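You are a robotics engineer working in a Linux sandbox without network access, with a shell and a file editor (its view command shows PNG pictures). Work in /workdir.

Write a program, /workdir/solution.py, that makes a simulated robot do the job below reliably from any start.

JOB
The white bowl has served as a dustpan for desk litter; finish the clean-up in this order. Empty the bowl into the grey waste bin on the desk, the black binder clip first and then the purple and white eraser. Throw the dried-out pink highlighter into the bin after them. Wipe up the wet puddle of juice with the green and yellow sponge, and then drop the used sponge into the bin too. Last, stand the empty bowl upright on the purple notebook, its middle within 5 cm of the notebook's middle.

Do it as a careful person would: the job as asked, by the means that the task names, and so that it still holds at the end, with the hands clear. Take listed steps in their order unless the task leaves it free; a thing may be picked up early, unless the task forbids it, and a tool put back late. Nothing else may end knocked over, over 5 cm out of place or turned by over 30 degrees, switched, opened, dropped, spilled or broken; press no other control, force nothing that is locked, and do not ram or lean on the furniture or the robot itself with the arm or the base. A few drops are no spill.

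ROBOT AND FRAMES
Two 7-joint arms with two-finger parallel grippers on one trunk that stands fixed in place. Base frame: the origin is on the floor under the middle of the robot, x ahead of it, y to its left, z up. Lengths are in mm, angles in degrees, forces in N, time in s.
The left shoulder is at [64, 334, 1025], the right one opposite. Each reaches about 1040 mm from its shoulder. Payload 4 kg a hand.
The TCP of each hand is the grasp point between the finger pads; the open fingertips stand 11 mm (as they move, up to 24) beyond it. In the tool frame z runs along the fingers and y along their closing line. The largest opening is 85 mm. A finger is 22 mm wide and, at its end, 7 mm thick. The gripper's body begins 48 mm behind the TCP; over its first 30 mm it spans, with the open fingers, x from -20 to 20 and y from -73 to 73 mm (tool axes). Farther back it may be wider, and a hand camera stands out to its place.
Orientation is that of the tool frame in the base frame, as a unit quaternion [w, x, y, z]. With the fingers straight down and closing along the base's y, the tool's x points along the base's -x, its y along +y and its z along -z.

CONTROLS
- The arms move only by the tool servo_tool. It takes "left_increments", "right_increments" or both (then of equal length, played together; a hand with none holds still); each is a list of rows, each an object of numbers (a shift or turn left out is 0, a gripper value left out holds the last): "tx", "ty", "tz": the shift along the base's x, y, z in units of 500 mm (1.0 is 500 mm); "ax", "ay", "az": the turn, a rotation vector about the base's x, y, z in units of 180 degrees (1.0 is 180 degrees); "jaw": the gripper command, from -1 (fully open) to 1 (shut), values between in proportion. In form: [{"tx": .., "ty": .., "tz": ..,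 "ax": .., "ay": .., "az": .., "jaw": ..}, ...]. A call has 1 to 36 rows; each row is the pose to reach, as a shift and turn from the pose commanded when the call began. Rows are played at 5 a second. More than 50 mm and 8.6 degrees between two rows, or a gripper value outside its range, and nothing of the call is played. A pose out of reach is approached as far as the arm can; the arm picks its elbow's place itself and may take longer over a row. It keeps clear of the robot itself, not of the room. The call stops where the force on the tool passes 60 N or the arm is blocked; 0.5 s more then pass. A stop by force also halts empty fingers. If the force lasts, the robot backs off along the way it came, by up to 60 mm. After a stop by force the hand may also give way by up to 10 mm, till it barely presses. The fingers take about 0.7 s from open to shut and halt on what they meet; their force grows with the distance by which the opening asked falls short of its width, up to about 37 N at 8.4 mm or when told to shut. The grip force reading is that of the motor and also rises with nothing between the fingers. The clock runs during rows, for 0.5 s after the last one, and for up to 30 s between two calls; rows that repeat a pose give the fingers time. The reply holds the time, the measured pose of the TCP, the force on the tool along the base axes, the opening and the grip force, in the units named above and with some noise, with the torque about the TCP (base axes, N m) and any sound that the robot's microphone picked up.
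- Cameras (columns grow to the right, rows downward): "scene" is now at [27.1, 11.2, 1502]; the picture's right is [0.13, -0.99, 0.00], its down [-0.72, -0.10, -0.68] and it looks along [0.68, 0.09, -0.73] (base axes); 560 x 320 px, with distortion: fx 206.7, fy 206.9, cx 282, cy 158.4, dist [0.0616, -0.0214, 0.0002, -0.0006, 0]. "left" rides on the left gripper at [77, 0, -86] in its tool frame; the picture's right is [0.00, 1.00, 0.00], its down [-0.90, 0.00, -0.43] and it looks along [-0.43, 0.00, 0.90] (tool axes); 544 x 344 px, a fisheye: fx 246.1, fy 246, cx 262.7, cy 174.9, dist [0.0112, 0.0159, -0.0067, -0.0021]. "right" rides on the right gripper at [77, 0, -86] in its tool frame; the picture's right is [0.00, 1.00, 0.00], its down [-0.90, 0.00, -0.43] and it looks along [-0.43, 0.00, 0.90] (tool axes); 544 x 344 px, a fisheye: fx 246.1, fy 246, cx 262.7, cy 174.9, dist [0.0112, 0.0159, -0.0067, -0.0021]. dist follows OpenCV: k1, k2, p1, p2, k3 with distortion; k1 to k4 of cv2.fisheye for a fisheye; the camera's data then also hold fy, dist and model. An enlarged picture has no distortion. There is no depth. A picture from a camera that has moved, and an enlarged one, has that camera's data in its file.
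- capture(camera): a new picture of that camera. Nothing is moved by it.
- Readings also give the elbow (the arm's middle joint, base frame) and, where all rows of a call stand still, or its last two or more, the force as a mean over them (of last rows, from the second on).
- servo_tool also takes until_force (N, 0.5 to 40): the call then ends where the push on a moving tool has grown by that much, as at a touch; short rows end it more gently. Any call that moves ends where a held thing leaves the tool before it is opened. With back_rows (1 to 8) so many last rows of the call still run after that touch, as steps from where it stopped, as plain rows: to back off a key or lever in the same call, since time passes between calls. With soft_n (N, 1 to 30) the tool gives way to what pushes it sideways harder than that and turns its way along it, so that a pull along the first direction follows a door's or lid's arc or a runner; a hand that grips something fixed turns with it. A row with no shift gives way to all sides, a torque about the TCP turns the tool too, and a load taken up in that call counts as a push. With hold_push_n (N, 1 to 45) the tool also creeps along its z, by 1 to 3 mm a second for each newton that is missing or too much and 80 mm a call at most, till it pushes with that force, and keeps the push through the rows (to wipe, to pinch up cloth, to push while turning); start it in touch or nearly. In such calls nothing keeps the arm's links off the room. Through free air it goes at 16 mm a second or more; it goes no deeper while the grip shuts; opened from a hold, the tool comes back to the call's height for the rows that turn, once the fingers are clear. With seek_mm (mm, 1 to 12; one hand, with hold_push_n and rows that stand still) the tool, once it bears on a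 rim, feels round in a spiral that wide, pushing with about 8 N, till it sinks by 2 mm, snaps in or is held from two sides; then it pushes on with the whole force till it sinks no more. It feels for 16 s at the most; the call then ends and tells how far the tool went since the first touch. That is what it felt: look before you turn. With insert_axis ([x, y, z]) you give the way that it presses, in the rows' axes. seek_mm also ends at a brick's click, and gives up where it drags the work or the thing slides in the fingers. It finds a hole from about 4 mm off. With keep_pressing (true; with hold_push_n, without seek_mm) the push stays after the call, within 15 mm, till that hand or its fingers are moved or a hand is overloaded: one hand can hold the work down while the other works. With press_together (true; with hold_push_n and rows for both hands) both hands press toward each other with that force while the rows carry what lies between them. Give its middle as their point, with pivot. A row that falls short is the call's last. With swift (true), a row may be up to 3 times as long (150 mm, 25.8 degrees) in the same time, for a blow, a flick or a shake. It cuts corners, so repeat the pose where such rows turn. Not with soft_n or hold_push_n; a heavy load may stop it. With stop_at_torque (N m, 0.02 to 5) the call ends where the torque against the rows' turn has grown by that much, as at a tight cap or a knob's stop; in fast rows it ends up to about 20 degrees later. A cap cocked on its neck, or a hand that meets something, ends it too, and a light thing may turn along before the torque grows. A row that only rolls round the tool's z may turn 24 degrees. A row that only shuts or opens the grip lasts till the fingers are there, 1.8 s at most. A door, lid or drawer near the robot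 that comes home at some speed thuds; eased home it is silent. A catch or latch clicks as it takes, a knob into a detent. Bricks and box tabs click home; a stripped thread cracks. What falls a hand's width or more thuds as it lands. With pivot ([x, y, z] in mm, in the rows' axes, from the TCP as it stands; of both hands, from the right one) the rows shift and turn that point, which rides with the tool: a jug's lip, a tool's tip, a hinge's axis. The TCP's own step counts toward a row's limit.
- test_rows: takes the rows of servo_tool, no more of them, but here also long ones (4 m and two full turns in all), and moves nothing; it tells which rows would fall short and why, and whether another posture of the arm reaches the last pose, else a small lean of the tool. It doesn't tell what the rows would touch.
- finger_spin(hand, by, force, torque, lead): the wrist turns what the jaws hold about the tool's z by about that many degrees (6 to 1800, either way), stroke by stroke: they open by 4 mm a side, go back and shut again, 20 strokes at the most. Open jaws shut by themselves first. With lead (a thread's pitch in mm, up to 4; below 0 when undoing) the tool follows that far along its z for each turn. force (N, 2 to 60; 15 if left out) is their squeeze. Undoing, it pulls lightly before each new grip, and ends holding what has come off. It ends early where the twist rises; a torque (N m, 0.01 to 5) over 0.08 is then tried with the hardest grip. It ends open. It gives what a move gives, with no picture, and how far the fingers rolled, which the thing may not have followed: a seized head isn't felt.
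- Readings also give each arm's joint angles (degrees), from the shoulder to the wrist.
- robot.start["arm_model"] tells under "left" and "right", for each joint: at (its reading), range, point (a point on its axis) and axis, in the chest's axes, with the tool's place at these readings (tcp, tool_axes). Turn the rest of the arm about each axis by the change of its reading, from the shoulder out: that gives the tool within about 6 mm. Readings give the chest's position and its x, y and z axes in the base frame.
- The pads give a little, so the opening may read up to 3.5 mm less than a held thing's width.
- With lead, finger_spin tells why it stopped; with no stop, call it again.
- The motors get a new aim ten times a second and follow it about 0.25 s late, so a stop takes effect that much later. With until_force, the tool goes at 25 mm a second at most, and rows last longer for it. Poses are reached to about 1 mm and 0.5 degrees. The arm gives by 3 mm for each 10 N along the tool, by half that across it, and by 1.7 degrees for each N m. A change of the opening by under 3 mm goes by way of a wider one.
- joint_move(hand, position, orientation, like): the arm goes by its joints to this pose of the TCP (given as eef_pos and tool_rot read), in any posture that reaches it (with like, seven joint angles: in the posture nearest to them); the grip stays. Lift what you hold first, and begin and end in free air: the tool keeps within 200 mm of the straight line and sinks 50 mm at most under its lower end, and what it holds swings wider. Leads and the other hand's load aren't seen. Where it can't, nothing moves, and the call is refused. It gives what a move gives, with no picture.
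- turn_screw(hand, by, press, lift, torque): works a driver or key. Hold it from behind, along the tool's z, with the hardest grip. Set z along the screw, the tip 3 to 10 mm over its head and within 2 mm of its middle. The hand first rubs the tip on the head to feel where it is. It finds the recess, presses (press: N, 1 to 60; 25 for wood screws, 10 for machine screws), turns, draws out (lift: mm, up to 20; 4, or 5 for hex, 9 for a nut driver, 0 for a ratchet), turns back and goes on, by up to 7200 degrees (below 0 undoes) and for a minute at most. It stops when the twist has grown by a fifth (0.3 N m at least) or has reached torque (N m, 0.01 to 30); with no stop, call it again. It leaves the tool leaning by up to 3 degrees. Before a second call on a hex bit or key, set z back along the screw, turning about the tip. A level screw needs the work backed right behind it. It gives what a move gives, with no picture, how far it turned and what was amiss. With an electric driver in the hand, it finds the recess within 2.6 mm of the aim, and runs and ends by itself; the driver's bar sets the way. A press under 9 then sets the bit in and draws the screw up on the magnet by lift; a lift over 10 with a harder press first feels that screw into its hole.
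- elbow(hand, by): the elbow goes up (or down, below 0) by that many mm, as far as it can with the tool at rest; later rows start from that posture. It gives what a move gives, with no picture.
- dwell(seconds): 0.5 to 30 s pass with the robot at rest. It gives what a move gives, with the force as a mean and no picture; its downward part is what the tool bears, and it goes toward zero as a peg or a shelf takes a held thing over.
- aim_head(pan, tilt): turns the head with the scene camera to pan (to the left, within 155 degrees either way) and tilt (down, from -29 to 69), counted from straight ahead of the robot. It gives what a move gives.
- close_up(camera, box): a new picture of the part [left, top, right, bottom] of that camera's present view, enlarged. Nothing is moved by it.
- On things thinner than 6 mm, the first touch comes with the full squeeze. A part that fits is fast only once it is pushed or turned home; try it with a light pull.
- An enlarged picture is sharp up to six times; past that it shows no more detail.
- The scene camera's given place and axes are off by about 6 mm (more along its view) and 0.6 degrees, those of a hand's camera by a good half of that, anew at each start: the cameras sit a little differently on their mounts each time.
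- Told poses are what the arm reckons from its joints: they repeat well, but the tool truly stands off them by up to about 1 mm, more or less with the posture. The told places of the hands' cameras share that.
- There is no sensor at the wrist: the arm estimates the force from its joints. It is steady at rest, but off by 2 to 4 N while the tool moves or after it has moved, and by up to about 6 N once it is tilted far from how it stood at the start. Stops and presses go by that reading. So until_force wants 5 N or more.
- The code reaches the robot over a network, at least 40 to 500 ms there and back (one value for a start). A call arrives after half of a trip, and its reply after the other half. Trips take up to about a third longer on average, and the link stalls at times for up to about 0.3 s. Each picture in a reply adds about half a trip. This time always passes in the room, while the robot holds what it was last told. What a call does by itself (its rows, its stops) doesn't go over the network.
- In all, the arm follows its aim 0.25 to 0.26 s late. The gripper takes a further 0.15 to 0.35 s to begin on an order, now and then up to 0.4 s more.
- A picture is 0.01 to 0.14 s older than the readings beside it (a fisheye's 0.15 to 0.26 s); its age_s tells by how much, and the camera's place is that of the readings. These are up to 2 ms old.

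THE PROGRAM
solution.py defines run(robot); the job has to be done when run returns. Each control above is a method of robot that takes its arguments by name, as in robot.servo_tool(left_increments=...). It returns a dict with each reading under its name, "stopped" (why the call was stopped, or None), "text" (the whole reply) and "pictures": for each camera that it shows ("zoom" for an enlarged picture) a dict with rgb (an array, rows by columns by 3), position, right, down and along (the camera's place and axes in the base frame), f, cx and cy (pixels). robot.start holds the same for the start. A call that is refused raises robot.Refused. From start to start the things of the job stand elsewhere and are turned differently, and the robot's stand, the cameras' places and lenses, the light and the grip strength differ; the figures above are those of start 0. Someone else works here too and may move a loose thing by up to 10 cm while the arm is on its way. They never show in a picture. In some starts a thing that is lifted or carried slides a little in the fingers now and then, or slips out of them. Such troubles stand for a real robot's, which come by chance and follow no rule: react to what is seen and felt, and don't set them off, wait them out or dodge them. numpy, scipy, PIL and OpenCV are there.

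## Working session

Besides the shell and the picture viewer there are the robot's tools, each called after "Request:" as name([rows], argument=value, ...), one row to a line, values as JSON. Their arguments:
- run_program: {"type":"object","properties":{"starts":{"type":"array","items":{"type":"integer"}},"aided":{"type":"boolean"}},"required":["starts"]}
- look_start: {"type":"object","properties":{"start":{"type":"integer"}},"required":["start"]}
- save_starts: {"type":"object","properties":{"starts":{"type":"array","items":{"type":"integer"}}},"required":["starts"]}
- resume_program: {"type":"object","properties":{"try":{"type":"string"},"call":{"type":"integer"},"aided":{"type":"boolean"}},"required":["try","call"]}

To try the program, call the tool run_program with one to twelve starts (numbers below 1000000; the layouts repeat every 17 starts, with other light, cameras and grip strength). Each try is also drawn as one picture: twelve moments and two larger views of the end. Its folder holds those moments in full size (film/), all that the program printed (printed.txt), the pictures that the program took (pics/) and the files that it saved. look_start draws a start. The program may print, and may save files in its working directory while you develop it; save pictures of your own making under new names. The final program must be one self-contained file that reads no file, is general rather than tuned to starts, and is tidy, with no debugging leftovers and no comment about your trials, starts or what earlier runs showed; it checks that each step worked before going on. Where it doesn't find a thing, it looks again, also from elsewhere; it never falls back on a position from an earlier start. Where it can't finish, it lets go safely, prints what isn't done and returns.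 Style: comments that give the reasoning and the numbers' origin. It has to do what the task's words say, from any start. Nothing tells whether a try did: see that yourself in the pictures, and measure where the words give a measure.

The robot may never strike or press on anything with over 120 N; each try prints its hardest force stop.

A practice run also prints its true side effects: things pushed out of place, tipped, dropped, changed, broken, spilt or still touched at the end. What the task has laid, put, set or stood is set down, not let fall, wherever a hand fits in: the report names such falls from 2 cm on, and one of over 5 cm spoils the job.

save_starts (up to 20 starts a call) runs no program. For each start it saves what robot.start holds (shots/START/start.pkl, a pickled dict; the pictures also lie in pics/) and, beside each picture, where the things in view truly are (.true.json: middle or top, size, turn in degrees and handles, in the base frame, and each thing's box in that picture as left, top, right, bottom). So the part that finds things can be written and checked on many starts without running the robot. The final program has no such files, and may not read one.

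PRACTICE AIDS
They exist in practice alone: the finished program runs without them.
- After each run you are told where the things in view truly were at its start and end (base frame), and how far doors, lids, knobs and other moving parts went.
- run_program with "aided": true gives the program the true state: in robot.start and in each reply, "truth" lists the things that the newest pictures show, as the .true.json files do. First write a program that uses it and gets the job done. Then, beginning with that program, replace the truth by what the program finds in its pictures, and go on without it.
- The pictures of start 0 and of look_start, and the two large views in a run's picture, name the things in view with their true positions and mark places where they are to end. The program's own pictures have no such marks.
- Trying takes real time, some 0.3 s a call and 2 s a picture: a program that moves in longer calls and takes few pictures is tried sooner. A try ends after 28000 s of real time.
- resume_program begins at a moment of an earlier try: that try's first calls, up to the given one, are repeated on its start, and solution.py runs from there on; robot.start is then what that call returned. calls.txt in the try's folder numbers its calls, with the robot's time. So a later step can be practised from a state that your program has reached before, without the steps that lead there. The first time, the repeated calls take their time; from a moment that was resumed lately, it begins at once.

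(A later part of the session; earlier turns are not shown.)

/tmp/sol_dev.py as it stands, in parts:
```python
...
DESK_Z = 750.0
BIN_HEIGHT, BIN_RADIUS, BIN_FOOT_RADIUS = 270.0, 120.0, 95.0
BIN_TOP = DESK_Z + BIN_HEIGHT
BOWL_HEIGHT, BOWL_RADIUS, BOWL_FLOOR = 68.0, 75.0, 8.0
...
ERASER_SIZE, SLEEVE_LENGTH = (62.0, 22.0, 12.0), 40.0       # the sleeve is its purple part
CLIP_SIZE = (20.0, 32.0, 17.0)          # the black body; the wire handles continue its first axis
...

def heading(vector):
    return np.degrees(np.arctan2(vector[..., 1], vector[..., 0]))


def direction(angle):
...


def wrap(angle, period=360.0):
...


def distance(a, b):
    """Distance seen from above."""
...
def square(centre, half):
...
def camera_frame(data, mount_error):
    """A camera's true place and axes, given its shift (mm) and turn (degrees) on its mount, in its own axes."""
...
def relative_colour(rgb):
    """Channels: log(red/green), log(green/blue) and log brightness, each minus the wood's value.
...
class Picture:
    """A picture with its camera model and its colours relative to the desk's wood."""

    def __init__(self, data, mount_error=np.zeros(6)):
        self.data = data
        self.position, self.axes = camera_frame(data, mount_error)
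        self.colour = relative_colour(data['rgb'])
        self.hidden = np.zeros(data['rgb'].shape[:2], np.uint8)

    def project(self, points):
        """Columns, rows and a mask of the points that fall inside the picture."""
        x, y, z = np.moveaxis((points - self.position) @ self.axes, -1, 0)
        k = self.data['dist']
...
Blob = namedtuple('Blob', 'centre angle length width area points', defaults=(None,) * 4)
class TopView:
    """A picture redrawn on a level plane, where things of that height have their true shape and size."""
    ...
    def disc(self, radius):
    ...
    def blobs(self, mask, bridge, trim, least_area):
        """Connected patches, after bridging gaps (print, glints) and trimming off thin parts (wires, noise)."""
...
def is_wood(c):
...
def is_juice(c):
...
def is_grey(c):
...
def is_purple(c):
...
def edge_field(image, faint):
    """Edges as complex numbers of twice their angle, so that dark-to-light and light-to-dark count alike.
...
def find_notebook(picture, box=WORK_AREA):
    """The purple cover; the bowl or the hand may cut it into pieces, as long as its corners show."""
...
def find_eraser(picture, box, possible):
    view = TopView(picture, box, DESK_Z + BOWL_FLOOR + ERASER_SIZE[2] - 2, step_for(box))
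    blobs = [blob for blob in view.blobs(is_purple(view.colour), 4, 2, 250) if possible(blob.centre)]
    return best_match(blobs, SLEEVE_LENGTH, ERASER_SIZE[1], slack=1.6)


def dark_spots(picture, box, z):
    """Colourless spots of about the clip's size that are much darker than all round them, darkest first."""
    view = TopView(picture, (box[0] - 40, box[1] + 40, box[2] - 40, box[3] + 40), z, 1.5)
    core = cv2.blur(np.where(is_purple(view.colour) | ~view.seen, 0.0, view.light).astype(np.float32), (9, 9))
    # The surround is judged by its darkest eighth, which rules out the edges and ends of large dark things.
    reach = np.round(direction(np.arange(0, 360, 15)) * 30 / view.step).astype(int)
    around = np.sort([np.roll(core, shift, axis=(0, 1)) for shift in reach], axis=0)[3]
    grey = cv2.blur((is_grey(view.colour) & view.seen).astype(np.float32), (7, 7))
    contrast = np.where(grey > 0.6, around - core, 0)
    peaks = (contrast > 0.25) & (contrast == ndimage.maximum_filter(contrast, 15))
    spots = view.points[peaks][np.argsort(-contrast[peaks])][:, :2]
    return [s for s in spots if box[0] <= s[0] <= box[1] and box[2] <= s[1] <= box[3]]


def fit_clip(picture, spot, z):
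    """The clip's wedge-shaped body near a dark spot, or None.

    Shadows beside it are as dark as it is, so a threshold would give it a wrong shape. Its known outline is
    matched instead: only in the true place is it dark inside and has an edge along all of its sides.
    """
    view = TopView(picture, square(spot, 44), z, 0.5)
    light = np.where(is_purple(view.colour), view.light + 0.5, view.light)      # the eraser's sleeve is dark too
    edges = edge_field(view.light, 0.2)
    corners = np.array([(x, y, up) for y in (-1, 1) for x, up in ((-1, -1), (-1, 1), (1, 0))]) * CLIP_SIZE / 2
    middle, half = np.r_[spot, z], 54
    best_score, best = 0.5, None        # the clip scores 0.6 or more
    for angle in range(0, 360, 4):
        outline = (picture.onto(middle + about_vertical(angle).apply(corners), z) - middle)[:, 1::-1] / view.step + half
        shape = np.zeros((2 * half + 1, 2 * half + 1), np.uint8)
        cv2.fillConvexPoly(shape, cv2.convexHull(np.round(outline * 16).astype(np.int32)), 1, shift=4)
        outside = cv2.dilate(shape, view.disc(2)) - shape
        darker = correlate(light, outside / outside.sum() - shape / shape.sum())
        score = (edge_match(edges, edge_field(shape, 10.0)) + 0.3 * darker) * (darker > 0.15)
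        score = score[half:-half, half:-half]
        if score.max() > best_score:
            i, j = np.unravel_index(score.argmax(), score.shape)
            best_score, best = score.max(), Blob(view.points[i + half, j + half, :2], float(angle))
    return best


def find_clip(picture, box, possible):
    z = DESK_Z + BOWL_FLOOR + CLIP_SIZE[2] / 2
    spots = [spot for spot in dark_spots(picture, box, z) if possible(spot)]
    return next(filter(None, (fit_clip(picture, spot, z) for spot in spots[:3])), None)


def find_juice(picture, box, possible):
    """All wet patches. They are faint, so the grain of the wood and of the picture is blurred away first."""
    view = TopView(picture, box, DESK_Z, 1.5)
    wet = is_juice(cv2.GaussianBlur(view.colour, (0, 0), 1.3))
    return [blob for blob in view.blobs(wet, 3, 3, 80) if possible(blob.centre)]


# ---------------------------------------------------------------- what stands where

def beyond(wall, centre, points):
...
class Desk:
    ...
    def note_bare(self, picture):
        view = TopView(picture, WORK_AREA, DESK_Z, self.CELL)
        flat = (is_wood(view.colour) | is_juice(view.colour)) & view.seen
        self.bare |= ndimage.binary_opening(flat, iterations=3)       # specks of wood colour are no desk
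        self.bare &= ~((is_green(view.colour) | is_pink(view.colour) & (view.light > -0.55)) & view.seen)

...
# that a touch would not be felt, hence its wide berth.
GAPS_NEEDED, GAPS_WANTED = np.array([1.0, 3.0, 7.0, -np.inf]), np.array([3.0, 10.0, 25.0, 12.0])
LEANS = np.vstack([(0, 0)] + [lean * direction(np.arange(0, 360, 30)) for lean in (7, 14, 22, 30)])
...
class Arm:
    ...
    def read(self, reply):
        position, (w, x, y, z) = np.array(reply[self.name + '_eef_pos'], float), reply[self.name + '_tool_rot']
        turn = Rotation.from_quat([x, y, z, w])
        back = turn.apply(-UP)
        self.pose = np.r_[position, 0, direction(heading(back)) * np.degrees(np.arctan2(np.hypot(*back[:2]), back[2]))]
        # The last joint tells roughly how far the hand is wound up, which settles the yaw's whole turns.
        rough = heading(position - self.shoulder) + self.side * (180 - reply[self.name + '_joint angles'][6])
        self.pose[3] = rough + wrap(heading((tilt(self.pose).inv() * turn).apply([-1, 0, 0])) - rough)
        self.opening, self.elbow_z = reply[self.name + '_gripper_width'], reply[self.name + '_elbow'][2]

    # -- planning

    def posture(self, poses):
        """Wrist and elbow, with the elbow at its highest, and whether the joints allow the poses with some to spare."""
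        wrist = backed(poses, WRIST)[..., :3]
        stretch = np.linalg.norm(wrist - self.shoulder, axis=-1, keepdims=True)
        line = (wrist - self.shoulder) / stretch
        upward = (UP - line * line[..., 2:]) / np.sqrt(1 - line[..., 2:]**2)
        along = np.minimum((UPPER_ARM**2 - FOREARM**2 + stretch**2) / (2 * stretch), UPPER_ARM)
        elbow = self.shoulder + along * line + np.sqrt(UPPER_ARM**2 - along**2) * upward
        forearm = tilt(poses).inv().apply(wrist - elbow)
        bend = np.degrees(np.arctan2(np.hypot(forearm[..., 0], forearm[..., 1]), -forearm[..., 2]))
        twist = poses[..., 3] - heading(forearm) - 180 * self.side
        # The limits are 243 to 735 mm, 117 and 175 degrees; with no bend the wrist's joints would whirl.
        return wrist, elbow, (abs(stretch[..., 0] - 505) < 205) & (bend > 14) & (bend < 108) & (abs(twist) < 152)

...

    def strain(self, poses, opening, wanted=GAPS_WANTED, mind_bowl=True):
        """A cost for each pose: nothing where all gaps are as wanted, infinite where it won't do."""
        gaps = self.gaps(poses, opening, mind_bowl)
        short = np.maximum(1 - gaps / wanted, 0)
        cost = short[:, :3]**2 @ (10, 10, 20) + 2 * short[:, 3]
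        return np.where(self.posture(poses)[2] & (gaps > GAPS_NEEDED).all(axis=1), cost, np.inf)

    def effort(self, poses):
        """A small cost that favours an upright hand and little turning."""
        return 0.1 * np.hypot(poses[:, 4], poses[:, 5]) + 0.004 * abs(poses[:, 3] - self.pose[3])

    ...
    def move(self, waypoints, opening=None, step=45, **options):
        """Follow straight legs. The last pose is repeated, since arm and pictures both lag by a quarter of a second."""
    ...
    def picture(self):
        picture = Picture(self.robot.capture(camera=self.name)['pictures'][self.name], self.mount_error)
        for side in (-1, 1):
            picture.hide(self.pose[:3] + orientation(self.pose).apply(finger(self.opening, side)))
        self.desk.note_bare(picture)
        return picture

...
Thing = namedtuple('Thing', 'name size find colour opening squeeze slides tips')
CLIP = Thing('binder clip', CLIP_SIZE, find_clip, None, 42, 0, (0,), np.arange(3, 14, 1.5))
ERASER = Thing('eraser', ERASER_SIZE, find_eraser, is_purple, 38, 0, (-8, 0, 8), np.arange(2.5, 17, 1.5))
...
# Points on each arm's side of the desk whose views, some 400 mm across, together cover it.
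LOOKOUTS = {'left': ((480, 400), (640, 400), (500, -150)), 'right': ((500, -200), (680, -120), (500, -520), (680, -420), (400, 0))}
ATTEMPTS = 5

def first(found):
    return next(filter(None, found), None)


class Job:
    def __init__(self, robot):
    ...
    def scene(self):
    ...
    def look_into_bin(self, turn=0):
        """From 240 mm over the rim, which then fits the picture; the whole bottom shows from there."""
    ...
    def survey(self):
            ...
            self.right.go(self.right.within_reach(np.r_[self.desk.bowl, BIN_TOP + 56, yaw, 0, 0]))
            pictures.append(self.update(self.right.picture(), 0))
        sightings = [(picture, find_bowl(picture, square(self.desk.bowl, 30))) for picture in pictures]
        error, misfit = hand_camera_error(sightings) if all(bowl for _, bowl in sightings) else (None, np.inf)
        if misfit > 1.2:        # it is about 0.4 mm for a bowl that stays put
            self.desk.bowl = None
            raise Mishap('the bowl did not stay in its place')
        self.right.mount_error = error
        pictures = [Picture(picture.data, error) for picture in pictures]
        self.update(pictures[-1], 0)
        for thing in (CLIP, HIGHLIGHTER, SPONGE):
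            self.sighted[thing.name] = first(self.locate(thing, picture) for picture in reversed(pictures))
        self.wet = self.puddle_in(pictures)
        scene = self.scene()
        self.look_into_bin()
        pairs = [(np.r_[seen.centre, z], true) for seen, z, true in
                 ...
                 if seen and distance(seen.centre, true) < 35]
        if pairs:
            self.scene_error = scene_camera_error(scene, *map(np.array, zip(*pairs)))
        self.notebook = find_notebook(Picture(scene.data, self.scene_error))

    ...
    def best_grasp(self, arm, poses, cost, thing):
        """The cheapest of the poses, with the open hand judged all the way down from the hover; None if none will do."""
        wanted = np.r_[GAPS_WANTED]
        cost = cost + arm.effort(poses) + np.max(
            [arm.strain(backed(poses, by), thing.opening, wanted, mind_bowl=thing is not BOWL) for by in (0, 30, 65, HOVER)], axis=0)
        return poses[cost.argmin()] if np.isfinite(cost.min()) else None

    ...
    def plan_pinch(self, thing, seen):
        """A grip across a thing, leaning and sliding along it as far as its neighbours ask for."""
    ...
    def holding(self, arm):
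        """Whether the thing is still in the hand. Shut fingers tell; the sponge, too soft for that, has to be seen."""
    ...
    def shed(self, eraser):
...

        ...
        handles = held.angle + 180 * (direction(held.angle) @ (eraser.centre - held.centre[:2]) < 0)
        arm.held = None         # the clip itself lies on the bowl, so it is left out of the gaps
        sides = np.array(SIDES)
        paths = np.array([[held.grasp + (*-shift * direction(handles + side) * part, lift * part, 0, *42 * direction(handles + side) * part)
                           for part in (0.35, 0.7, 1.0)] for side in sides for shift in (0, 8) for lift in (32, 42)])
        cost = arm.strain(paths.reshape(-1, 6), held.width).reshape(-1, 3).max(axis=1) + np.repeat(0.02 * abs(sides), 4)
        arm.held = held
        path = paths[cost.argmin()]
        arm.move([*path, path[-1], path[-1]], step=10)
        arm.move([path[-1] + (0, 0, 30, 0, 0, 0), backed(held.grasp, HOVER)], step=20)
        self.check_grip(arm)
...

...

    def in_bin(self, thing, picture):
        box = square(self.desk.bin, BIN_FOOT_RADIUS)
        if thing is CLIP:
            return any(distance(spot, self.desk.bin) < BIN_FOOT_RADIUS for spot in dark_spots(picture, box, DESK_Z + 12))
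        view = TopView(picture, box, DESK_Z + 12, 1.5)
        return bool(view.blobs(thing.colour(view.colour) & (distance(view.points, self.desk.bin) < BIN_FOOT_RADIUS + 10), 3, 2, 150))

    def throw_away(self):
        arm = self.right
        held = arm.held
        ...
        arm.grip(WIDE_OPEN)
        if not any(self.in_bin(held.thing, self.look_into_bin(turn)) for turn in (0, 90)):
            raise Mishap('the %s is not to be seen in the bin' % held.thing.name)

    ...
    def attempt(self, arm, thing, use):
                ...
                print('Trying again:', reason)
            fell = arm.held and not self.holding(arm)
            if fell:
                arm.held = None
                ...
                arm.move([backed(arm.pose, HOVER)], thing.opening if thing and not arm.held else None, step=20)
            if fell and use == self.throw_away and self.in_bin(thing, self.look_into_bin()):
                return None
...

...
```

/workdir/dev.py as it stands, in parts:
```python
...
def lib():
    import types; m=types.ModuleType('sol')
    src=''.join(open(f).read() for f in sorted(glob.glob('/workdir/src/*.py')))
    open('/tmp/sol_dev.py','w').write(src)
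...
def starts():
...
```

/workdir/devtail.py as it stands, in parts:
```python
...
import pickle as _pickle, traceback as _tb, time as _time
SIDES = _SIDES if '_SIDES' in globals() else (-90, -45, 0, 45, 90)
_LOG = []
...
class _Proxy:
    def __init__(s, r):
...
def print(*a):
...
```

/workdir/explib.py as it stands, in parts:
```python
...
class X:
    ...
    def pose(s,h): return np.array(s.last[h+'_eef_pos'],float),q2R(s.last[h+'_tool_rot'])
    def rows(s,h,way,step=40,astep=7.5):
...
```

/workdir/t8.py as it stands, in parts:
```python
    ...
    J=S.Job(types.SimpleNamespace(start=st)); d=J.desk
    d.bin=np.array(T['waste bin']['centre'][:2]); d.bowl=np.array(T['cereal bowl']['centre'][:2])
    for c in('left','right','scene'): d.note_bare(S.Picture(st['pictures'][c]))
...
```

```bash
cd /workdir; cat > pm.py <<'E'
# python3 pm.py rundir cols scale idx...   montage of the program's pictures
import sys,pickle,cv2,numpy as np
P=pickle.load(open(sys.argv[1]+'/pics.pkl','rb')); cols=int(sys.argv[2]); sc=float(sys.argv[3])
idx=[int(a) for a in sys.argv[4:]] or range(len(P)); ims=[]
for i in idx:
    n,c,who,p,_=P[i]; im=cv2.resize(p['rgb'][:,:,::-1],(int(544*sc),int(344*sc)),interpolation=cv2.INTER_AREA if sc<1 else cv2.INTER_CUBIC).copy()
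    cv2.putText(im,f"#{i} {who.split('<')[1] if '<' in who else who}",(3,14),0,.45,(0,255,255)); ims.append(im)
while len(ims)%cols: ims.append(ims[0]*0)
cv2.imwrite('/workdir/view/a.png',np.vstack([np.hstack(ims[i:i+cols]) for i in range(0,len(ims),cols)]))
E
cut -c1-260 runs/009_start2/log.txt | head -110
```

```text
  1 t1 r heads<first<survey n0 {'pan': 0, 'tilt': 50} pos[290 -240 1267] w85.3 f0 F[-0.2 -0.3 -0.2] q[88 -11.6 49 71 9.6 116 144] e[65 -410 1438] 
  2 pic#0 scene scene<heads<first<survey
      route: [380 400 1170 60 0.0 0.0] gaps [409 inf 146 349]
  3 t4 l servo<move<go<survey n10  pos[380 400 1170] w85.3 f0 F[0.2 -2.0 -0.5] q[6.4 1.7 19.8 82 -0.4 96 133] e[75 334 1445] 
  4 pic#1 right picture<survey
      route: [451 -233 1076 -31 0.0 0.0] gaps [247 350 98 255]
  5 t6 r servo<move<go<survey n8  pos[452 -233 1076] w85.3 f0 F[0.1 1.2 0.6] q[62 21 70 88 -19.5 85 157] e[140 -197 1416] 
  6 pic#2 right picture<survey
      update: bin [514 62] bowl [460 -232]
      route: [460 -232 1076 -121 0.0 0.0] gaps [247 inf 100 255]
  7 t10 r servo<move<go<survey n14  pos[459 -231 1076] w85.3 f0 F[-0.6 -0.2 -0.6] q[66 36 94 87 -36 95 84] e[173 -104 1362] 
  8 t12 r go<survey n0 {'by': 200} pos[459 -232 1076] w85.3 f0 F[-3.7 -1.1 -0.1] q[49 16.7 48 86 -12.2 83 58] e[148 -241 1427] right hand out of reach, approached as far as the arm can: row 1
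  9 pic#3 right picture<survey
      update: bin [514 62] bowl [467 -239]
      route: [467 -239 1076 -211 0.0 0.0] gaps [247 inf 97 255]
 10 t16 r servo<move<go<survey n14  pos[467 -238 1076] w85.3 f0 F[-1.1 -0.3 -1.8] q[58 23 68 86 -21 86 -21] e[156 -191 1410] 
 11 pic#4 right picture<survey
      update: bin [514 62] bowl [461 -246]
      route: [461 -246 1076 -301 0.0 0.0] gaps [247 inf 105 255]
 12 t19 r servo<move<go<survey n14  pos[460 -246 1076] w85.3 f0 F[-0.5 -0.4 0.2] q[65 35 94 87 -36 94 -94] e[177 -111 1365] 
 13 t22 r go<survey n0 {'by': 200} pos[460 -246 1076] w85.3 f0 F[-1.8 -0.2 -0.6] q[47 16.3 48 87 -12.2 82 -120] e[149 -245 1427] right hand out of reach, approached as far as the arm can: row 1
 14 pic#5 right picture<survey
      update: bin [514 62] bowl [453 -240]
      update: bin [514 62] bowl [460 -239]
      locate: binder clip [472 -246] a0 
      locate: highlighter [609 -135] a34 116x20
      locate: sponge [604 -561] a149 94x64
 15 pic#6 scene scene<survey
      route: [465 62 1158 -181 -14.0 0.0] gaps [251 267 76 259]
 16 t27 r servo<move<go<look_at<look_into_bin<survey n19  pos[465 61 1158] w85.3 f0 F[-0.7 0.0 -1.6] q[58 29 18.2 49 0.8 92 -44] e[174 -156 1391] 
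 17 pic#7 right picture<look_at<look_into_bin<survey
      update: bin [526 49] bowl [461 -241]
      survey: err [-4.0 2.5 1.0 -0.2 -0.3 -0.0] scene [5.1 -3.1 1.0 0.4 0.5 0.3] book [510 404] a141 210x150 wet 5946
>>> Done: find the bin and the bowl
      best_grasp: [471 -243 788 -180 -3.5 6.1] gaps [3.1 inf 77 59]
      route: [465 -233 1135 -180 -3.5 6.1] [465 -233 887 -180 -3.5 6.1] gaps [52 307 79 82]
 18 t31 r servo<move<go<approach<pick_up n15  pos[465 -232 887] w42.5 f0 F[-1.6 -0.7 0.0] q[35 25 22 108 -3.7 46 -12.1] e[213 -230 1404] 
 19 pic#8 scene scene<watch<approach<pick_up
      update: bin [526 49] bowl [461 -241]
 20 pic#9 right picture<approach<pick_up
      update: bin [526 49] bowl [460 -240]
      locate: binder clip [486 -244] a196 
      best_grasp: [481 -240 793 -164 -12.1 7.0] gaps [2.2 inf 75 70]
      route: [460 -228 890 -164 -12.1 7.0] gaps [43 inf 75 91]
 21 t34 r servo<move<go<approach<pick_up n6  pos[460 -228 890] w42.5 f0 F[0.8 -0.1 -1.4] q[39 21 22 117 5.2 34 -7.4] e[182 -238 1417] 
 22 t39 r servo<move<pick_up n12 {'until_force': 8.0} pos[480 -240 794] w42.5 f0 F[-0.7 -1.1 0.2] q[32 34 17.5 120 2.1 17.4 -4.3] e[266 -207 1371] 
 23 t41 r grip<pick_up n3  pos[481 -239 797] w0.0 f24 F[-1.3 1.1 5.0] q[32 34 17.1 119 2.0 18.4 -4.1] e[264 -210 1372] 
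>>> Trying again: the binder clip is not in the hand
 24 t43 r servo<move n8  pos[459 -229 891] w42.1 f0 F[0.2 -1.2 -1.3] q[40 21 23 117 4.1 34 -5.9] e[180 -238 1417] 
      route: [459 -229 1135 -164 -12.1 6.8] [484 25 1158 -164 -12.1 -7.0] gaps [63 297 73 97]
 25 t47 r servo<move<go<look_at<look_into_bin n14  pos[484 26 1158] w85.3 f0 F[-1.0 -2.3 -1.0] q[51 24 17.2 57 -5.4 86 -20.0] e[174 -199 1408] 
 26 pic#10 right picture<look_at<look_into_bin
      update: bin [525 50] bowl [464 -246]
      in_bin: binder clip False
      route: [447 -5.0 1078 -164 -12.1 -7.0] gaps [312 244 42 252]
 27 t48 r servo<move<go<look_at<views n5  pos[447 -5.9 1079] w85.3 f0 F[-0.4 -1.3 0.0] q[53 16.5 16.2 83 -2.7 67 -22] e[137 -236 1428] 
 28 pic#11 right picture<look_at<views<first<search
      update: bin [525 50] bowl [464 -246]
      locate: binder clip [476 -250] a168 
      best_grasp: [474 -249 786 -192 -6.1 3.5] gaps [2.4 inf 97 61]
      route: [366 -64 1135 -164 -12.3 -7.1] [463 -243 886 -192 -6.1 3.5] gaps [54 157 42 80]
 29 t53 r servo<move<go<approach<pick_up n13  pos[464 -243 886] w42.5 f0 F[-1.2 -0.4 -1.9] q[36 24 27 113 -9.0 41 -16.7] e[203 -235 1409] 
 30 pic#12 scene scene<watch<approach<pick_up
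      update: bin [525 50] bowl [464 -246]
 31 pic#13 right picture<approach<pick_up
      update: bin [525 50] bowl [462 -245]
      locate: binder clip [484 -253] a352 
      best_grasp: [479 -250 790 -188 -12.1 7.0] gaps [2.2 inf 91 63]
 32 t59 r servo<move<pick_up n13 {'until_force': 8.0} pos[479 -250 790] w42.5 f0 F[-1.3 -1.3 0.4] q[34 35 22 121 -8.9 16.5 -16.7] e[266 -199 1367] 
 33 t60 r grip<pick_up n3  pos[479 -250 790] w32.4 f34 F[-1.1 -1.0 1.2] q[34 35 22 121 -8.8 16.5 -16.7] e[266 -199 1368] 
      locate: eraser [451 -255] a80 40x27
 34 t63 r servo<move<shed<pick_up n10  pos[480 -250 833] w32.4 f34 F[-1.5 -0.6 -1.2] q[88 66 65 124 -3.2 15.9 -50] e[79 57 1188] 
 35 t66 r servo<move<shed<pick_up n10  pos[458 -238 887] w32.4 f34 F[0.0 -0.9 -1.3] q[52 23 40 119 -8.8 33 -16.7] e[170 -201 1410] 
 36 pic#14 right picture<shed<pick_up
      update: bin [525 50] bowl [463 -246]
      locate: eraser [457 -253] a60 38x24
 37 pic#15 scene scene<watch<throw_away
      update: bin [525 50] bowl [463 -246]
      route: [458 -238 1135 -189 -12.4 7.0] [459 56 1165 -189 -7.0 0.0] gaps [56 292 91 93]
 38 t69 r servo<move<go<look_at<look_into_bin<throw_away n15  pos[460 57 1165] w32.4 f34 F[0.3 -0.6 1.3] q[60 35 37 40 -17.2 104 -43] e[187 -122 1368] 
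 39 pic#16 right picture<look_at<look_into_bin<throw_away
      update: bin [525 50] bowl [463 -248]
      route: [525 50 1080 -188 0.0 0.0] gaps [294 226 24 234]
 40 t71 r servo<move<go<throw_away n5  pos[525 50 1080] w32.4 f34 F[-0.4 0.1 -1.5] q[50 45 35 36 -25 104 -38] e[261 -105 1318] 
 41 t73 r grip<throw_away n3  pos[525 50 1080] w85.3 f0 F[-0.7 0.3 -1.0] q[50 45 35 36 -25 104 -38] e[261 -105 1318] heard: thud
      route: [476 50 1158 -188 -14.0 0.0] gaps [334 266 64 274]
 42 t75 r servo<move<go<look_at<look_into_bin n5  pos[477 50 1159] w85.3 f0 F[-0.5 -1.0 -0.7] q[66 31 40 50 -12.4 93 -42] e[156 -132 1383] 
 43 pic#17 right picture<look_at<look_into_bin<throw_away
      update: bin [528 47] bowl [463 -248]
      in_bin: binder clip False
      route: [528 -1.2 1158 -98 -0.0 -14.0] gaps [393 325 123 333]
 44 t79 r servo<move<go<look_at<look_into_bin n16  pos[527 -0.4 1158] w85.3 f0 F[-0.2 -1.2 1.3] q[35 33 16.7 43 -22 99 56] e[250 -202 1378] 
 45 pic#18 right picture<look_at<look_into_bin<throw_away
      update: bin [526 50] bowl [462 -245]
      in_bin: binder clip False
>>> Trying again: the binder clip is not to be seen in the bin
      route: [532 -47 1078 -98 -0.0 -14.0] gaps [313 245 43 253]
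 46 t81 r servo<move<go<look_at<views n5  pos[532 -47 1078] w85.3 f0 F[-1.7 -1.2 0.5] q[34 29 18.1 65 -22 83 66] e[234 -222 1392] 
 47 pic#19 right picture<look_at<views<first<search
      update: bin [526 50] bowl [462 -245]
      locate: binder clip None
 48 pic#20 scene scene<watch<views<first<search
      update: bin [526 50] bowl [462 -245]
      locate: binder clip None
      route: [453 -205 1078 -188 -14.0 0.0] gaps [245 245 43 253]
 49 t85 r servo<move<go<look_at<views n16  pos[454 -205 1078] w85.3 f0 F[-1.5 2.0 -0.7] q[55 4.7 38 98 1.2 65 -26] e[88 -302 1444] 
 50 pic#21 right picture<look_at<views<first<search
      update: bin [526 50] bowl [462 -245]
      locate: binder clip None
      route: [644 -156 1079 -98 -7.0 -12.1] gaps [246 244 58 252]
```

```bash
cd /workdir; python3 pm.py runs/009_start2 3 1.0 9 13 14 16 17 18; grep -n "locate\|best_grasp\|shed" runs/009_start0/log.txt | cut -c1-220 | head -20
```

```text
25:      locate: binder clip [481 -120] a352 
26:      locate: highlighter [639 -133] a90 117x21
27:      locate: sponge None
28:      locate: sponge [480 -506] a120 93x64
36:      best_grasp: [486 -123 789 -188 12.1 -7.0] gaps [3.2 inf 62 45]
43:      locate: binder clip [476 -118] a168 
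44:      best_grasp: [481 -121 789 -192 12.1 -7.0] gaps [2.8 inf 60 45]
47:      locate: eraser [505 -118] a78 40x32
48: 23 t45 r servo<move<shed<pick_up n10  pos[481 -121 830] w32.3 f37 F[-0.2 0.1 -1.4] q[-7.1 46 -6.3 108 -60 52 40] e[358 -372 1319] 
49: 24 t48 r servo<move<shed<pick_up n10  pos[502 -134 886] w31.9 f37 F[-0.1 -1.2 -0.4] q[26 39 14.1 83 -19.7 70 -16.9] e[303 -220 1350] 
50: 25 pic#10 right picture<shed<pick_up
52:      locate: eraser [497 -118] a80 38x27
77:      locate: binder clip None
80:      locate: binder clip None
85:      locate: binder clip None
90:      locate: binder clip None
95:      locate: binder clip None
100:      locate: binder clip None
105:      locate: binder clip None
```

View /workdir/view/a.png

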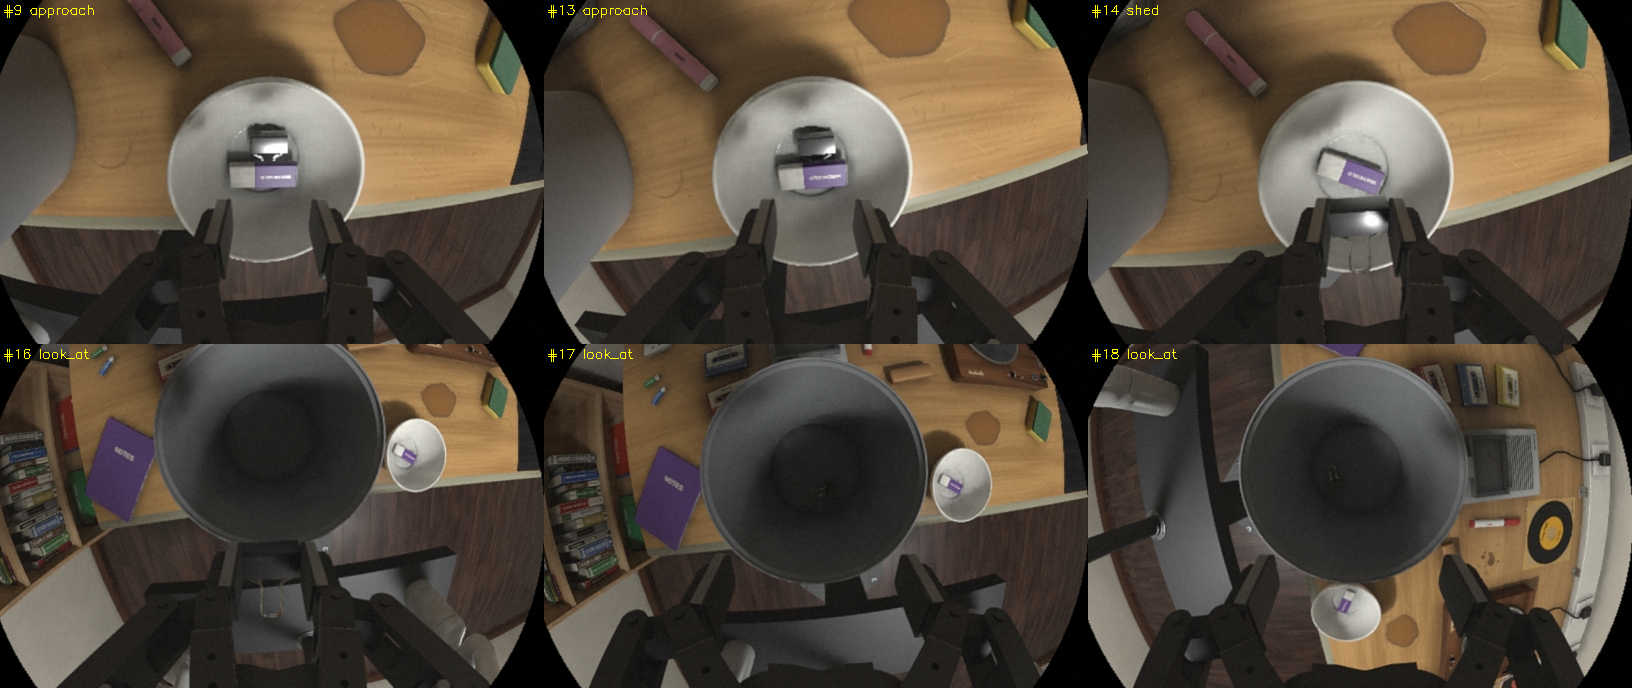

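```bash
cd /workdir; cat > t9.py <<'E'
from dev import *
S=lib(); rows=[]
for run,b in(('runs/009_start2',(525,50)),('runs/009_start0',(525,100))):
    P=pickle.load(open(run+'/pics.pkl','rb')); ims=[]
    for i,(n,c,who,p,T) in enumerate(P):
        if 'look_into_bin' in who and len(ims)<5:
            v=S.TopView(S.Picture(p),S.square(b,110),760,0.75)
            m=np.median(v.light); im=np.clip(128+(v.light-m)*300,0,255).astype('u1'); im=cv2.cvtColor(im,8)
            cv2.putText(im,f'{i} {m:.2f}',(3,14),0,.45,(0,255,255)); ims.append(im)
    while len(ims)<5: ims.append(ims[0]*0)
    rows.append(np.hstack(ims))
cv2.imwrite('view/a.png',np.vstack(rows))
E
python3 t9.py
```

```text
(no output)
```

View /workdir/view/a.png

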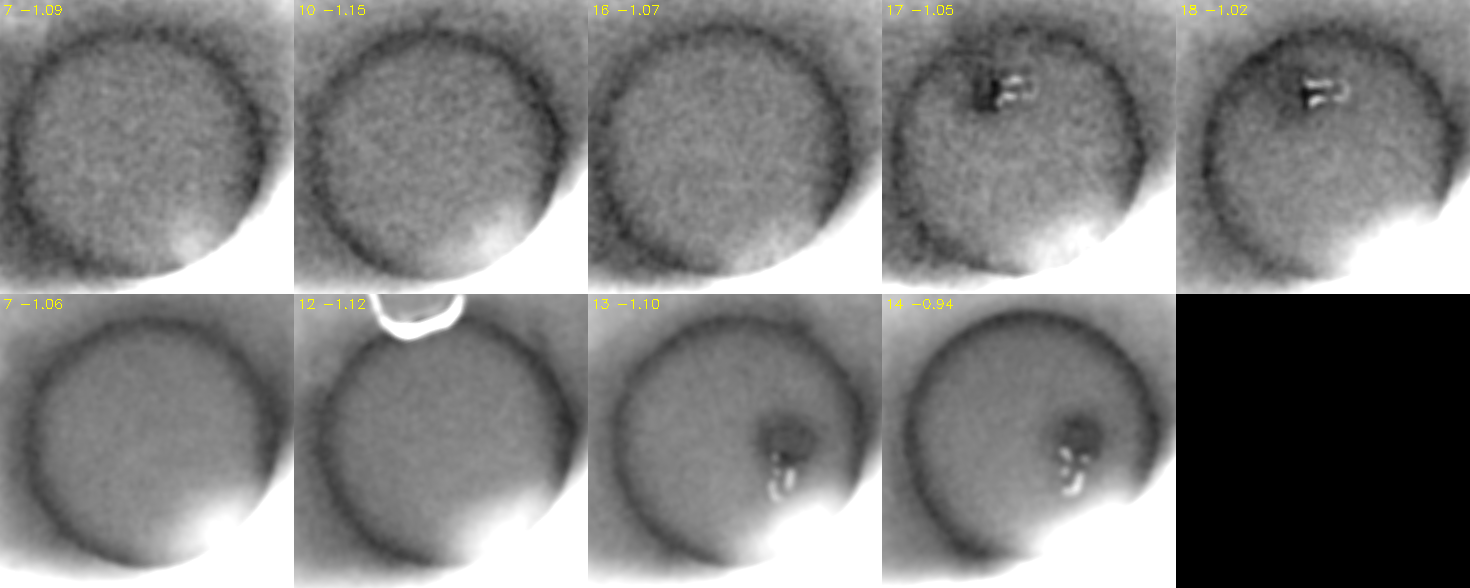

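```bash
cd /workdir; tail -32 runs/009_start2/log.txt | grep -v update | cut -c1-150 | grep "locate\|pic#"; cat > t10.py <<'E'
from dev import *
S=lib(); np.set_printoptions(precision=1,suppress=True,linewidth=200)
ims=[]
for run,err,idx in(('runs/009_start2',[-4.0,2.5,1.0,-0.2,-0.3,0],(5,9,11,13)),):
    P=pickle.load(open(run+'/pics.pkl','rb'))
    for i in idx:
        n,c,who,p,T=P[i]; q=S.Picture(p,np.array(err)); b=np.array(T['cereal bowl']['centre'][:2])
        v=S.TopView(q,S.square(b,50),766.5,0.25)
        for L in (v.light,cv2.morphologyEx(v.light,cv2.MORPH_OPEN,v.disc(9))):
            im=np.clip((L+1.5)/2.5*255,0,255).astype('u1'); im=cv2.cvtColor(im,cv2.COLOR_GRAY2BGR)
            def px(p): return tuple(int(x) for x in ((np.array(p)-(b-50))/0.25)[::-1])
            t=T['binder clip']; ex,ey=S.direction(t['yaw']),S.direction(t['yaw']+90); cc=np.array(t['centre'][:2])-16.5*ey
            cv2.polylines(im,[np.array([px(cc+ex*i*16+ey*j*10) for i,j in((1,1),(1,-1),(-1,-1),(-1,1))])],True,(255,100,0))
            ims.append(im)
cv2.imwrite('view/a.png',np.vstack([np.hstack(ims[0::2]),np.hstack(ims[1::2])]))
E
python3 t10.py
```

```text
 52 pic#22 right picture<look_at<views<first<search
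      locate: binder clip None
 54 pic#23 right picture<look_at<views<first<search
      locate: binder clip None
 56 pic#24 right picture<look_at<views<first<search
      locate: binder clip None
 59 pic#25 right picture<look_at<views<first<search
      locate: binder clip [594 587] a344 
```

View /workdir/view/a.png

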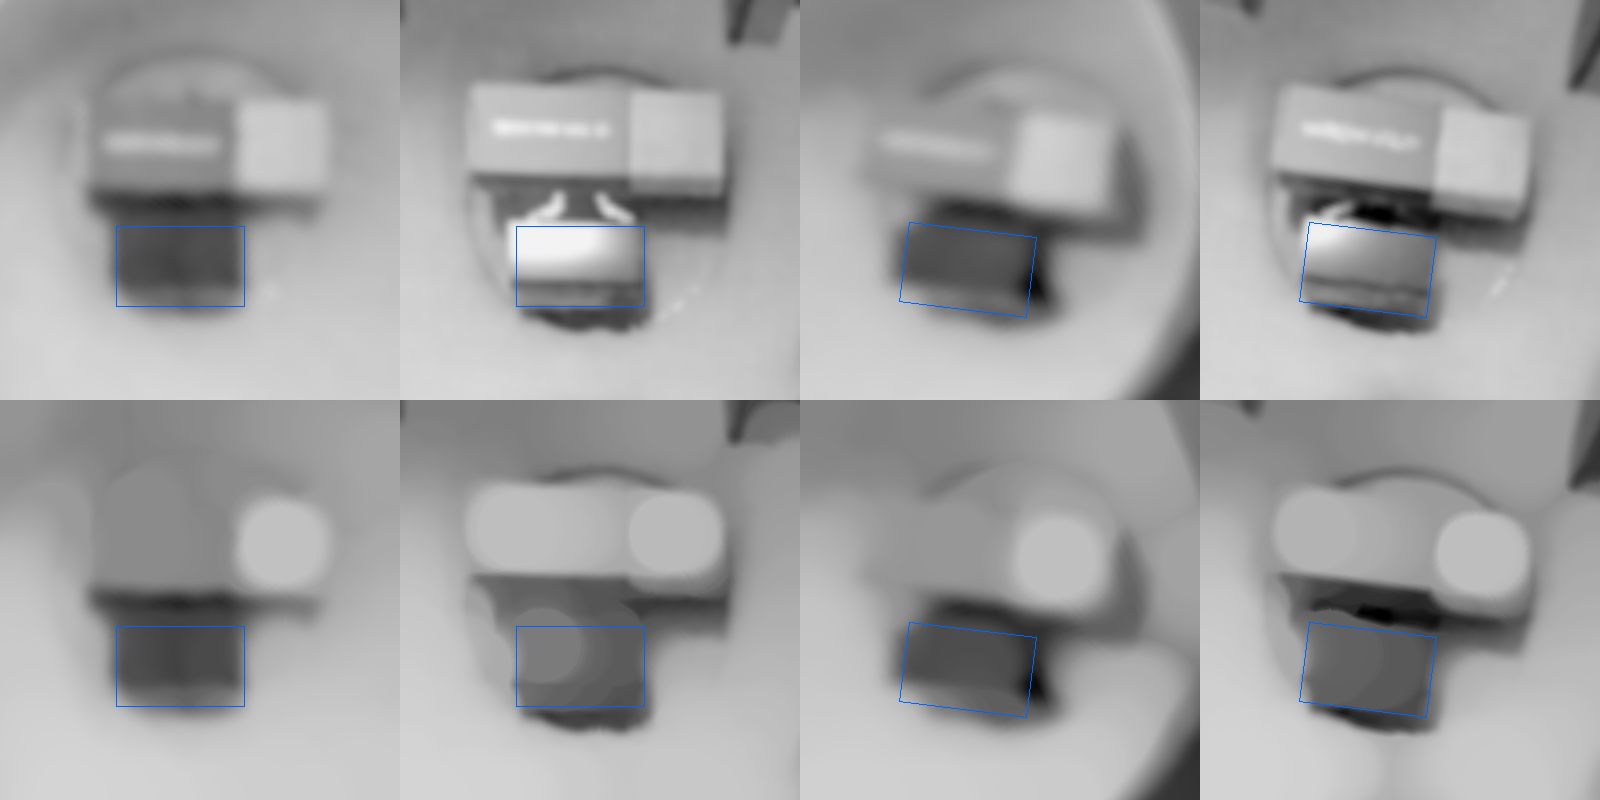

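```bash
cd /workdir; cat > ed.py <<'E'
import glob
def sub(old,new,count=1):
    hits=[f for f in glob.glob('/workdir/src/*.py')+['/workdir/devtail.py'] if old in open(f).read()]
    assert len(hits)==1,(hits,old[:80])
    s=open(hits[0]).read(); assert count==0 or s.count(old)==count,(s.count(old),old[:80])
    open(hits[0],'w').write(s.replace(old,new))
def between(a,b,new):
    hits=[f for f in glob.glob('/workdir/src/*.py') if a in open(f).read()]
    assert len(hits)==1,(hits,a)
    s=open(hits[0]).read(); assert s.count(a)==1,a; i=s.index(a); j=s.index(b,i+1) if b else len(s)
    open(hits[0],'w').write(s[:i]+new+s[j:])
E
python3 - <<'E'
from ed import *
sub('''    def __init__(self, data, mount_error=np.zeros(6)):
        self.data = data
        self.position, self.axes = camera_frame(data, mount_error)
        self.colour = relative_colour(data['rgb'])
        self.hidden = np.zeros(data['rgb'].shape[:2], np.uint8)
''','''    def __init__(self, data, mount_error=np.zeros(6)):
        self.data = data
        self.colour = relative_colour(data['rgb'])
        self.hidden = np.zeros(data['rgb'].shape[:2], np.uint8)
        self.calibrate(mount_error)

    def calibrate(self, mount_error):
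        self.position, self.axes = camera_frame(self.data, mount_error)
''')
between('def dark_spots','def fit_clip','''def darkness_of(view):
    """The brightness without the clip's glints, which can be as white as the bowl, and without the eraser's dark sleeve."""
    light = np.where(is_purple(view.colour) | ~view.seen, np.maximum(view.light, 0), view.light).astype(np.float32)
    return cv2.morphologyEx(light, cv2.MORPH_OPEN, view.disc(9))


def dark_spots(picture, box, z):
    """Colourless spots of about the clip's size that are much darker than all round them, darkest first."""
    view = TopView(picture, (box[0] - 40, box[1] + 40, box[2] - 40, box[3] + 40), z, 1.5)
    core = cv2.blur(darkness_of(view), (9, 9))
    # The surround is judged by its darkest eighth, which rules out the edges and ends of large dark things.
    reach = np.round(direction(np.arange(0, 360, 15)) * 34 / view.step).astype(int)
    around = np.sort([np.roll(core, shift, axis=(0, 1)) for shift in reach], axis=0)[3]
    grey = cv2.blur((is_grey(view.colour) & view.seen).astype(np.float32), (7, 7))
    contrast = np.where(grey > 0.6, around - core, 0)
    peaks = (contrast > 0.25) & (contrast == ndimage.maximum_filter(contrast, 15))
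    spots = view.points[peaks][np.argsort(-contrast[peaks])][:, :2]
    return [s for s in spots if box[0] <= s[0] <= box[1] and box[2] <= s[1] <= box[3]]


''')
sub('''    light = np.where(is_purple(view.colour), view.light + 0.5, view.light)      # the eraser's sleeve is dark too
    edges = edge_field(view.light, 0.2)''','''    light, edges = darkness_of(view), edge_field(view.light, 0.2)''')
between('def find_clip','def find_juice','''def find_clip(picture, box, possible):
    z = DESK_Z + BOWL_FLOOR + CLIP_SIZE[2] / 2
    spots = [spot for spot in dark_spots(picture, box, z) if possible(spot)]
    clip = first(fit_clip(picture, spot, z) for spot in spots[:3])
    eraser = clip and find_eraser(picture, square(clip.centre, 80), lambda spot: distance(spot, clip.centre) < 45)
    if not eraser or abs(wrap(eraser.angle + 90 - clip.angle, 180)) > 25:
        return clip
    # Shadows blur where the body ends towards the handles. An eraser across the handles is the better guide:
    # the 22 mm wide fingers then have to go down beside it, with 5 mm to spare.
    across = direction(eraser.angle + 90)
    offset = across @ (clip.centre - eraser.centre)
    return Blob(clip.centre + across * (np.sign(offset) * (ERASER_SIZE[1] / 2 + 16) - offset), eraser.angle + 90)


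''')
sub('''def first(found):
    return next(filter(None, found), None)


''','')
sub('''def heading(vector):''','''def first(found):
    return next(filter(None, found), None)


def heading(vector):''')
sub("DESK_Z + BOWL_FLOOR + ERASER_SIZE[2] - 2, step_for","DESK_Z + BOWL_FLOOR + ERASER_SIZE[2] - 1, step_for")
sub('''        flat = (is_wood(view.colour) | is_juice(view.colour)) & view.seen
''','''        view.seen &= distance(view.points, picture.position) < 1.2 * (picture.position[2] - DESK_Z)     # flat views err
        flat = (is_wood(view.colour) | is_juice(view.colour)) & view.seen
''')
sub('''        self.desk.note_bare(picture)
        return picture''','''        if self.mount_error.any():      # only a calibrated camera is true enough to draw the map
            self.desk.note_bare(picture)
        return picture''')
sub('''        pictures = [Picture(picture.data, error) for picture in pictures]
''','''        for picture in pictures:
            picture.calibrate(error)
            self.desk.note_bare(picture)
''')
sub('''        self.notebook = find_notebook(Picture(scene.data, self.scene_error))''','''        scene.calibrate(self.scene_error)
        self.notebook = find_notebook(scene)''')
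sub("(bend > 14)","(bend > 19)")
sub("with no bend the wrist's joints would whirl.","under 16 degrees of bend the servo swings the elbow about.")
sub("np.array([1.0, 3.0, 7.0, -np.inf]), np.array([3.0, 10.0, 25.0, 12.0])","np.array([0.5, 3.0, 7.0, -np.inf]), np.array([2.5, 10.0, 25.0, 12.0])")
sub("        return 0.1 * np.hypot(poses[:, 4], poses[:, 5]) + 0.004","        lean = np.hypot(poses[:, 4], poses[:, 5])\n        return 0.06 * lean + 0.006 * lean**2 + 0.004")
sub("find_clip, None, 42,","find_clip, None, 41,")
sub('''        wanted = np.r_[GAPS_WANTED]
''','')
sub("thing.opening, wanted, mind_bowl","thing.opening, mind_bowl")
sub("def strain(self, poses, opening, wanted=GAPS_WANTED, mind_bowl=True)","def strain(self, poses, opening, mind_bowl=True)")
sub("1 - gaps / wanted","1 - gaps / GAPS_WANTED")
sub('''        self.opening, self.elbow_z = reply[self.name + '_gripper_width'], reply[self.name + '_elbow'][2]
''','''        self.opening, self.elbow_z = reply[self.name + '_gripper_width'], reply[self.name + '_elbow'][2]
        self.heard_thud = 'thud' in reply['text']
''')
between('    def in_bin(self','    def throw_away','''    def in_bin(self, thing, picture):
        view = TopView(picture, square(self.desk.bin, BIN_RADIUS), DESK_Z + 12, 1.5)
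        bottom = view.seen & (distance(view.points, self.desk.bin) < BIN_FOOT_RADIUS)
        if thing is CLIP:       # black on the dark bottom: only its wires show, as thin lines well above the grain
            lines = cv2.morphologyEx(view.light, cv2.MORPH_TOPHAT, view.disc(5))[bottom]
            return bottom.any() and lines.max() > 0.08 + 2.5 * np.percentile(lines, 90)
        return bool(view.blobs(thing.colour(view.colour) & bottom, 3, 2, 150))

''')
sub('''        if not any(self.in_bin(held.thing, self.look_into_bin(turn)) for turn in (0, 90)):
            raise Mishap''','''        thud, released = arm.heard_thud, arm.pose
        # What is too dark to be seen in there has still landed in it if it was heard to fall and the bin is under the spot.
        if not (self.in_bin(held.thing, self.look_into_bin()) or thud and distance(released, self.desk.bin) < 60
                or self.in_bin(held.thing, self.look_into_bin(turn=90))):
            raise Mishap''')
sub("            if fell and use == self.throw_away and self.in_bin(thing, self.look_into_bin()):","            if fell and use == self.throw_away and over_bin and self.in_bin(thing, self.look_into_bin()):")
sub("            fell = arm.held and not self.holding(arm)\n","            fell, over_bin = arm.held and not self.holding(arm), thing and arm.pose[2] > BIN_TOP\n")
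sub("'right': ((500, -200), (680, -120), (500, -520), (680, -420), (400, 0))","'right': ((500, -200), (680, -120), (500, -520), (680, -420))")
between('        arm.held = None         # the clip itself','        arm.move([*path','''        arm.held = None         # the clip itself lies on the bowl, so it is left out of the gaps
        choices = list(itertools.product(SIDES, (0, 10), (32, 44), (-30, 0, 30)))
        paths = np.array([[held.grasp + part * np.r_[-shift * direction(handles + side), lift, turn, 42 * direction(handles + side)]
                           for part in (0.25, 0.5, 0.75, 1.0)] for side, shift, lift, turn in choices])
        cost = arm.strain(paths.reshape(-1, 6), held.width).reshape(-1, 4).max(axis=1) + abs(np.array(choices)) @ (0.02, 0.05, 0.05, 0.1)
        arm.held = held
        path = paths[cost.argmin()]
        _LOG.append('      shed %s %.1f' % (choices[cost.argmin()], cost.min()))
''')
sub("else (-90, -45, 0, 45, 90)","else range(-90, 91, 15)")
E
cat > t11.py <<'E'
from dev import *
import types,itertools
S=lib(); 
def f(a): return None if a is None else ' '.join('%.0f'%x for x in a)
for s,st,T in starts():
    if s>16: break
    J=S.Job(types.SimpleNamespace(start=st)); d=J.desk; arm=J.right
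    d.bin=np.array(T['waste bin']['centre'][:2]); d.bowl=np.array(T['cereal bowl']['centre'][:2]); d.bare[:]=True
    arm.pose[3]=-180
    t=T['binder clip']; clip=S.Blob(np.array(t['centre'][:2])-15*S.direction(t['yaw']+90),t['yaw']+90)
    g=J.plan_pinch(S.CLIP,clip); handles=clip.angle
    o=f'{s:2d} h{S.wrap(handles):5.0f} g {f(g[2:])}:'
    for side in range(-90,91,30):
        ch=list(itertools.product((0,10),(32,44),(-30,0,30)))
        paths=np.array([[g+part*np.r_[-shift*S.direction(handles+side),lift,turn,42*S.direction(handles+side)] for part in(.25,.5,.75,1)] for shift,lift,turn in ch])
        c=arm.strain(paths.reshape(-1,6),32).reshape(-1,4).max(axis=1)+abs(np.array(ch))@(.05,.05,.1)
        o+=f' | {c.min():4.1f} {ch[c.argmin()] if c.min()<99 else ""}'.replace(', ',',')
    print(o)
E
python3 t11.py
```

```text
 0 h  -12 g 788 -192 4 -6: |  2.2 (0,44,0) |  2.2 (0,44,0) |  2.2 (0,44,0) |  2.2 (0,44,0) |  2.7 (10,44,0) |  inf  |  inf 
 1 h  -84 g 788 -264 -6 -4: |  inf  |  inf  |  2.2 (0,44,0) |  2.2 (0,44,0) |  1.6 (0,32,0) |  1.6 (0,32,0) |  1.6 (0,32,0)
 2 h -180 g 788 -180 -3 6: |  inf  | 14.3 (10,32,-30) |  1.6 (0,32,0) |  inf  |  inf  |  inf  |  1.6 (0,32,0)
 3 h  -89 g 788 -269 -6 -4: |  inf  |  inf  |  inf  |  inf  |  1.6 (0,32,0) |  2.1 (0,32,0) |  1.6 (0,32,0)
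 4 h   90 g 788 -270 6 3: |  inf  |  inf  |  inf  |  inf  |  inf  |  4.6 (0,32,30) |  inf 
 5 h   81 g 788 -99 6 3: |  2.2 (0,44,0) |  inf  |  inf  |  inf  |  inf  |  6.6 (0,44,0) |  1.6 (0,32,0)
 6 h  116 g 788 -244 4 6: |  inf  |  inf  |  inf  |  inf  |  inf  |  inf  |  inf 
 7 h  149 g 789 -211 -3 6: |  inf  |  inf  |  inf  |  6.6 (0,32,0) |  inf  |  inf  |  inf 
 8 h  -93 g 788 -93 -6 -4: |  inf  |  inf  |  inf  |  4.6 (0,32,-30) |  1.6 (0,32,0) |  2.1 (10,32,0) |  1.6 (0,32,0)
 9 h  173 g 788 -187 -3 6: |  inf  |  inf  |  inf  |  1.6 (0,32,0) |  inf  |  inf  |  1.6 (0,32,0)
10 h    9 g 788 -171 6 -4: |  2.2 (0,44,0) |  2.2 (0,44,0) |  inf  |  inf  |  inf  |  inf  |  inf 
11 h   90 g 788 -270 6 3: |  inf  |  inf  |  inf  |  inf  |  inf  |  inf  |  inf 
12 h    7 g 788 -173 4 -6: |  2.7 (10,44,0) |  2.2 (0,44,0) |  2.2 (0,44,0) |  2.7 (10,44,0) |  1.6 (0,32,0) |  inf  |  inf 
13 h   90 g 788 -270 6 3: |  inf  |  inf  |  inf  |  inf  |  inf  |  5.1 (10,32,30) |  inf 
14 h   35 g 788 -145 6 -4: |  2.7 (10,44,0) |  2.2 (0,44,0) |  inf  |  inf  |  inf  |  inf  |  inf 
15 h   91 g 788 -269 6 3: |  inf  |  inf  |  inf  |  inf  |  inf  |  inf  |  inf 
16 h  -83 g 788 -263 -6 -4: |  inf  |  inf  |  2.2 (0,44,0) |  2.2 (0,44,0) |  1.6 (0,32,0) |  1.6 (0,32,0) |  2.1 (10,32,0)
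```

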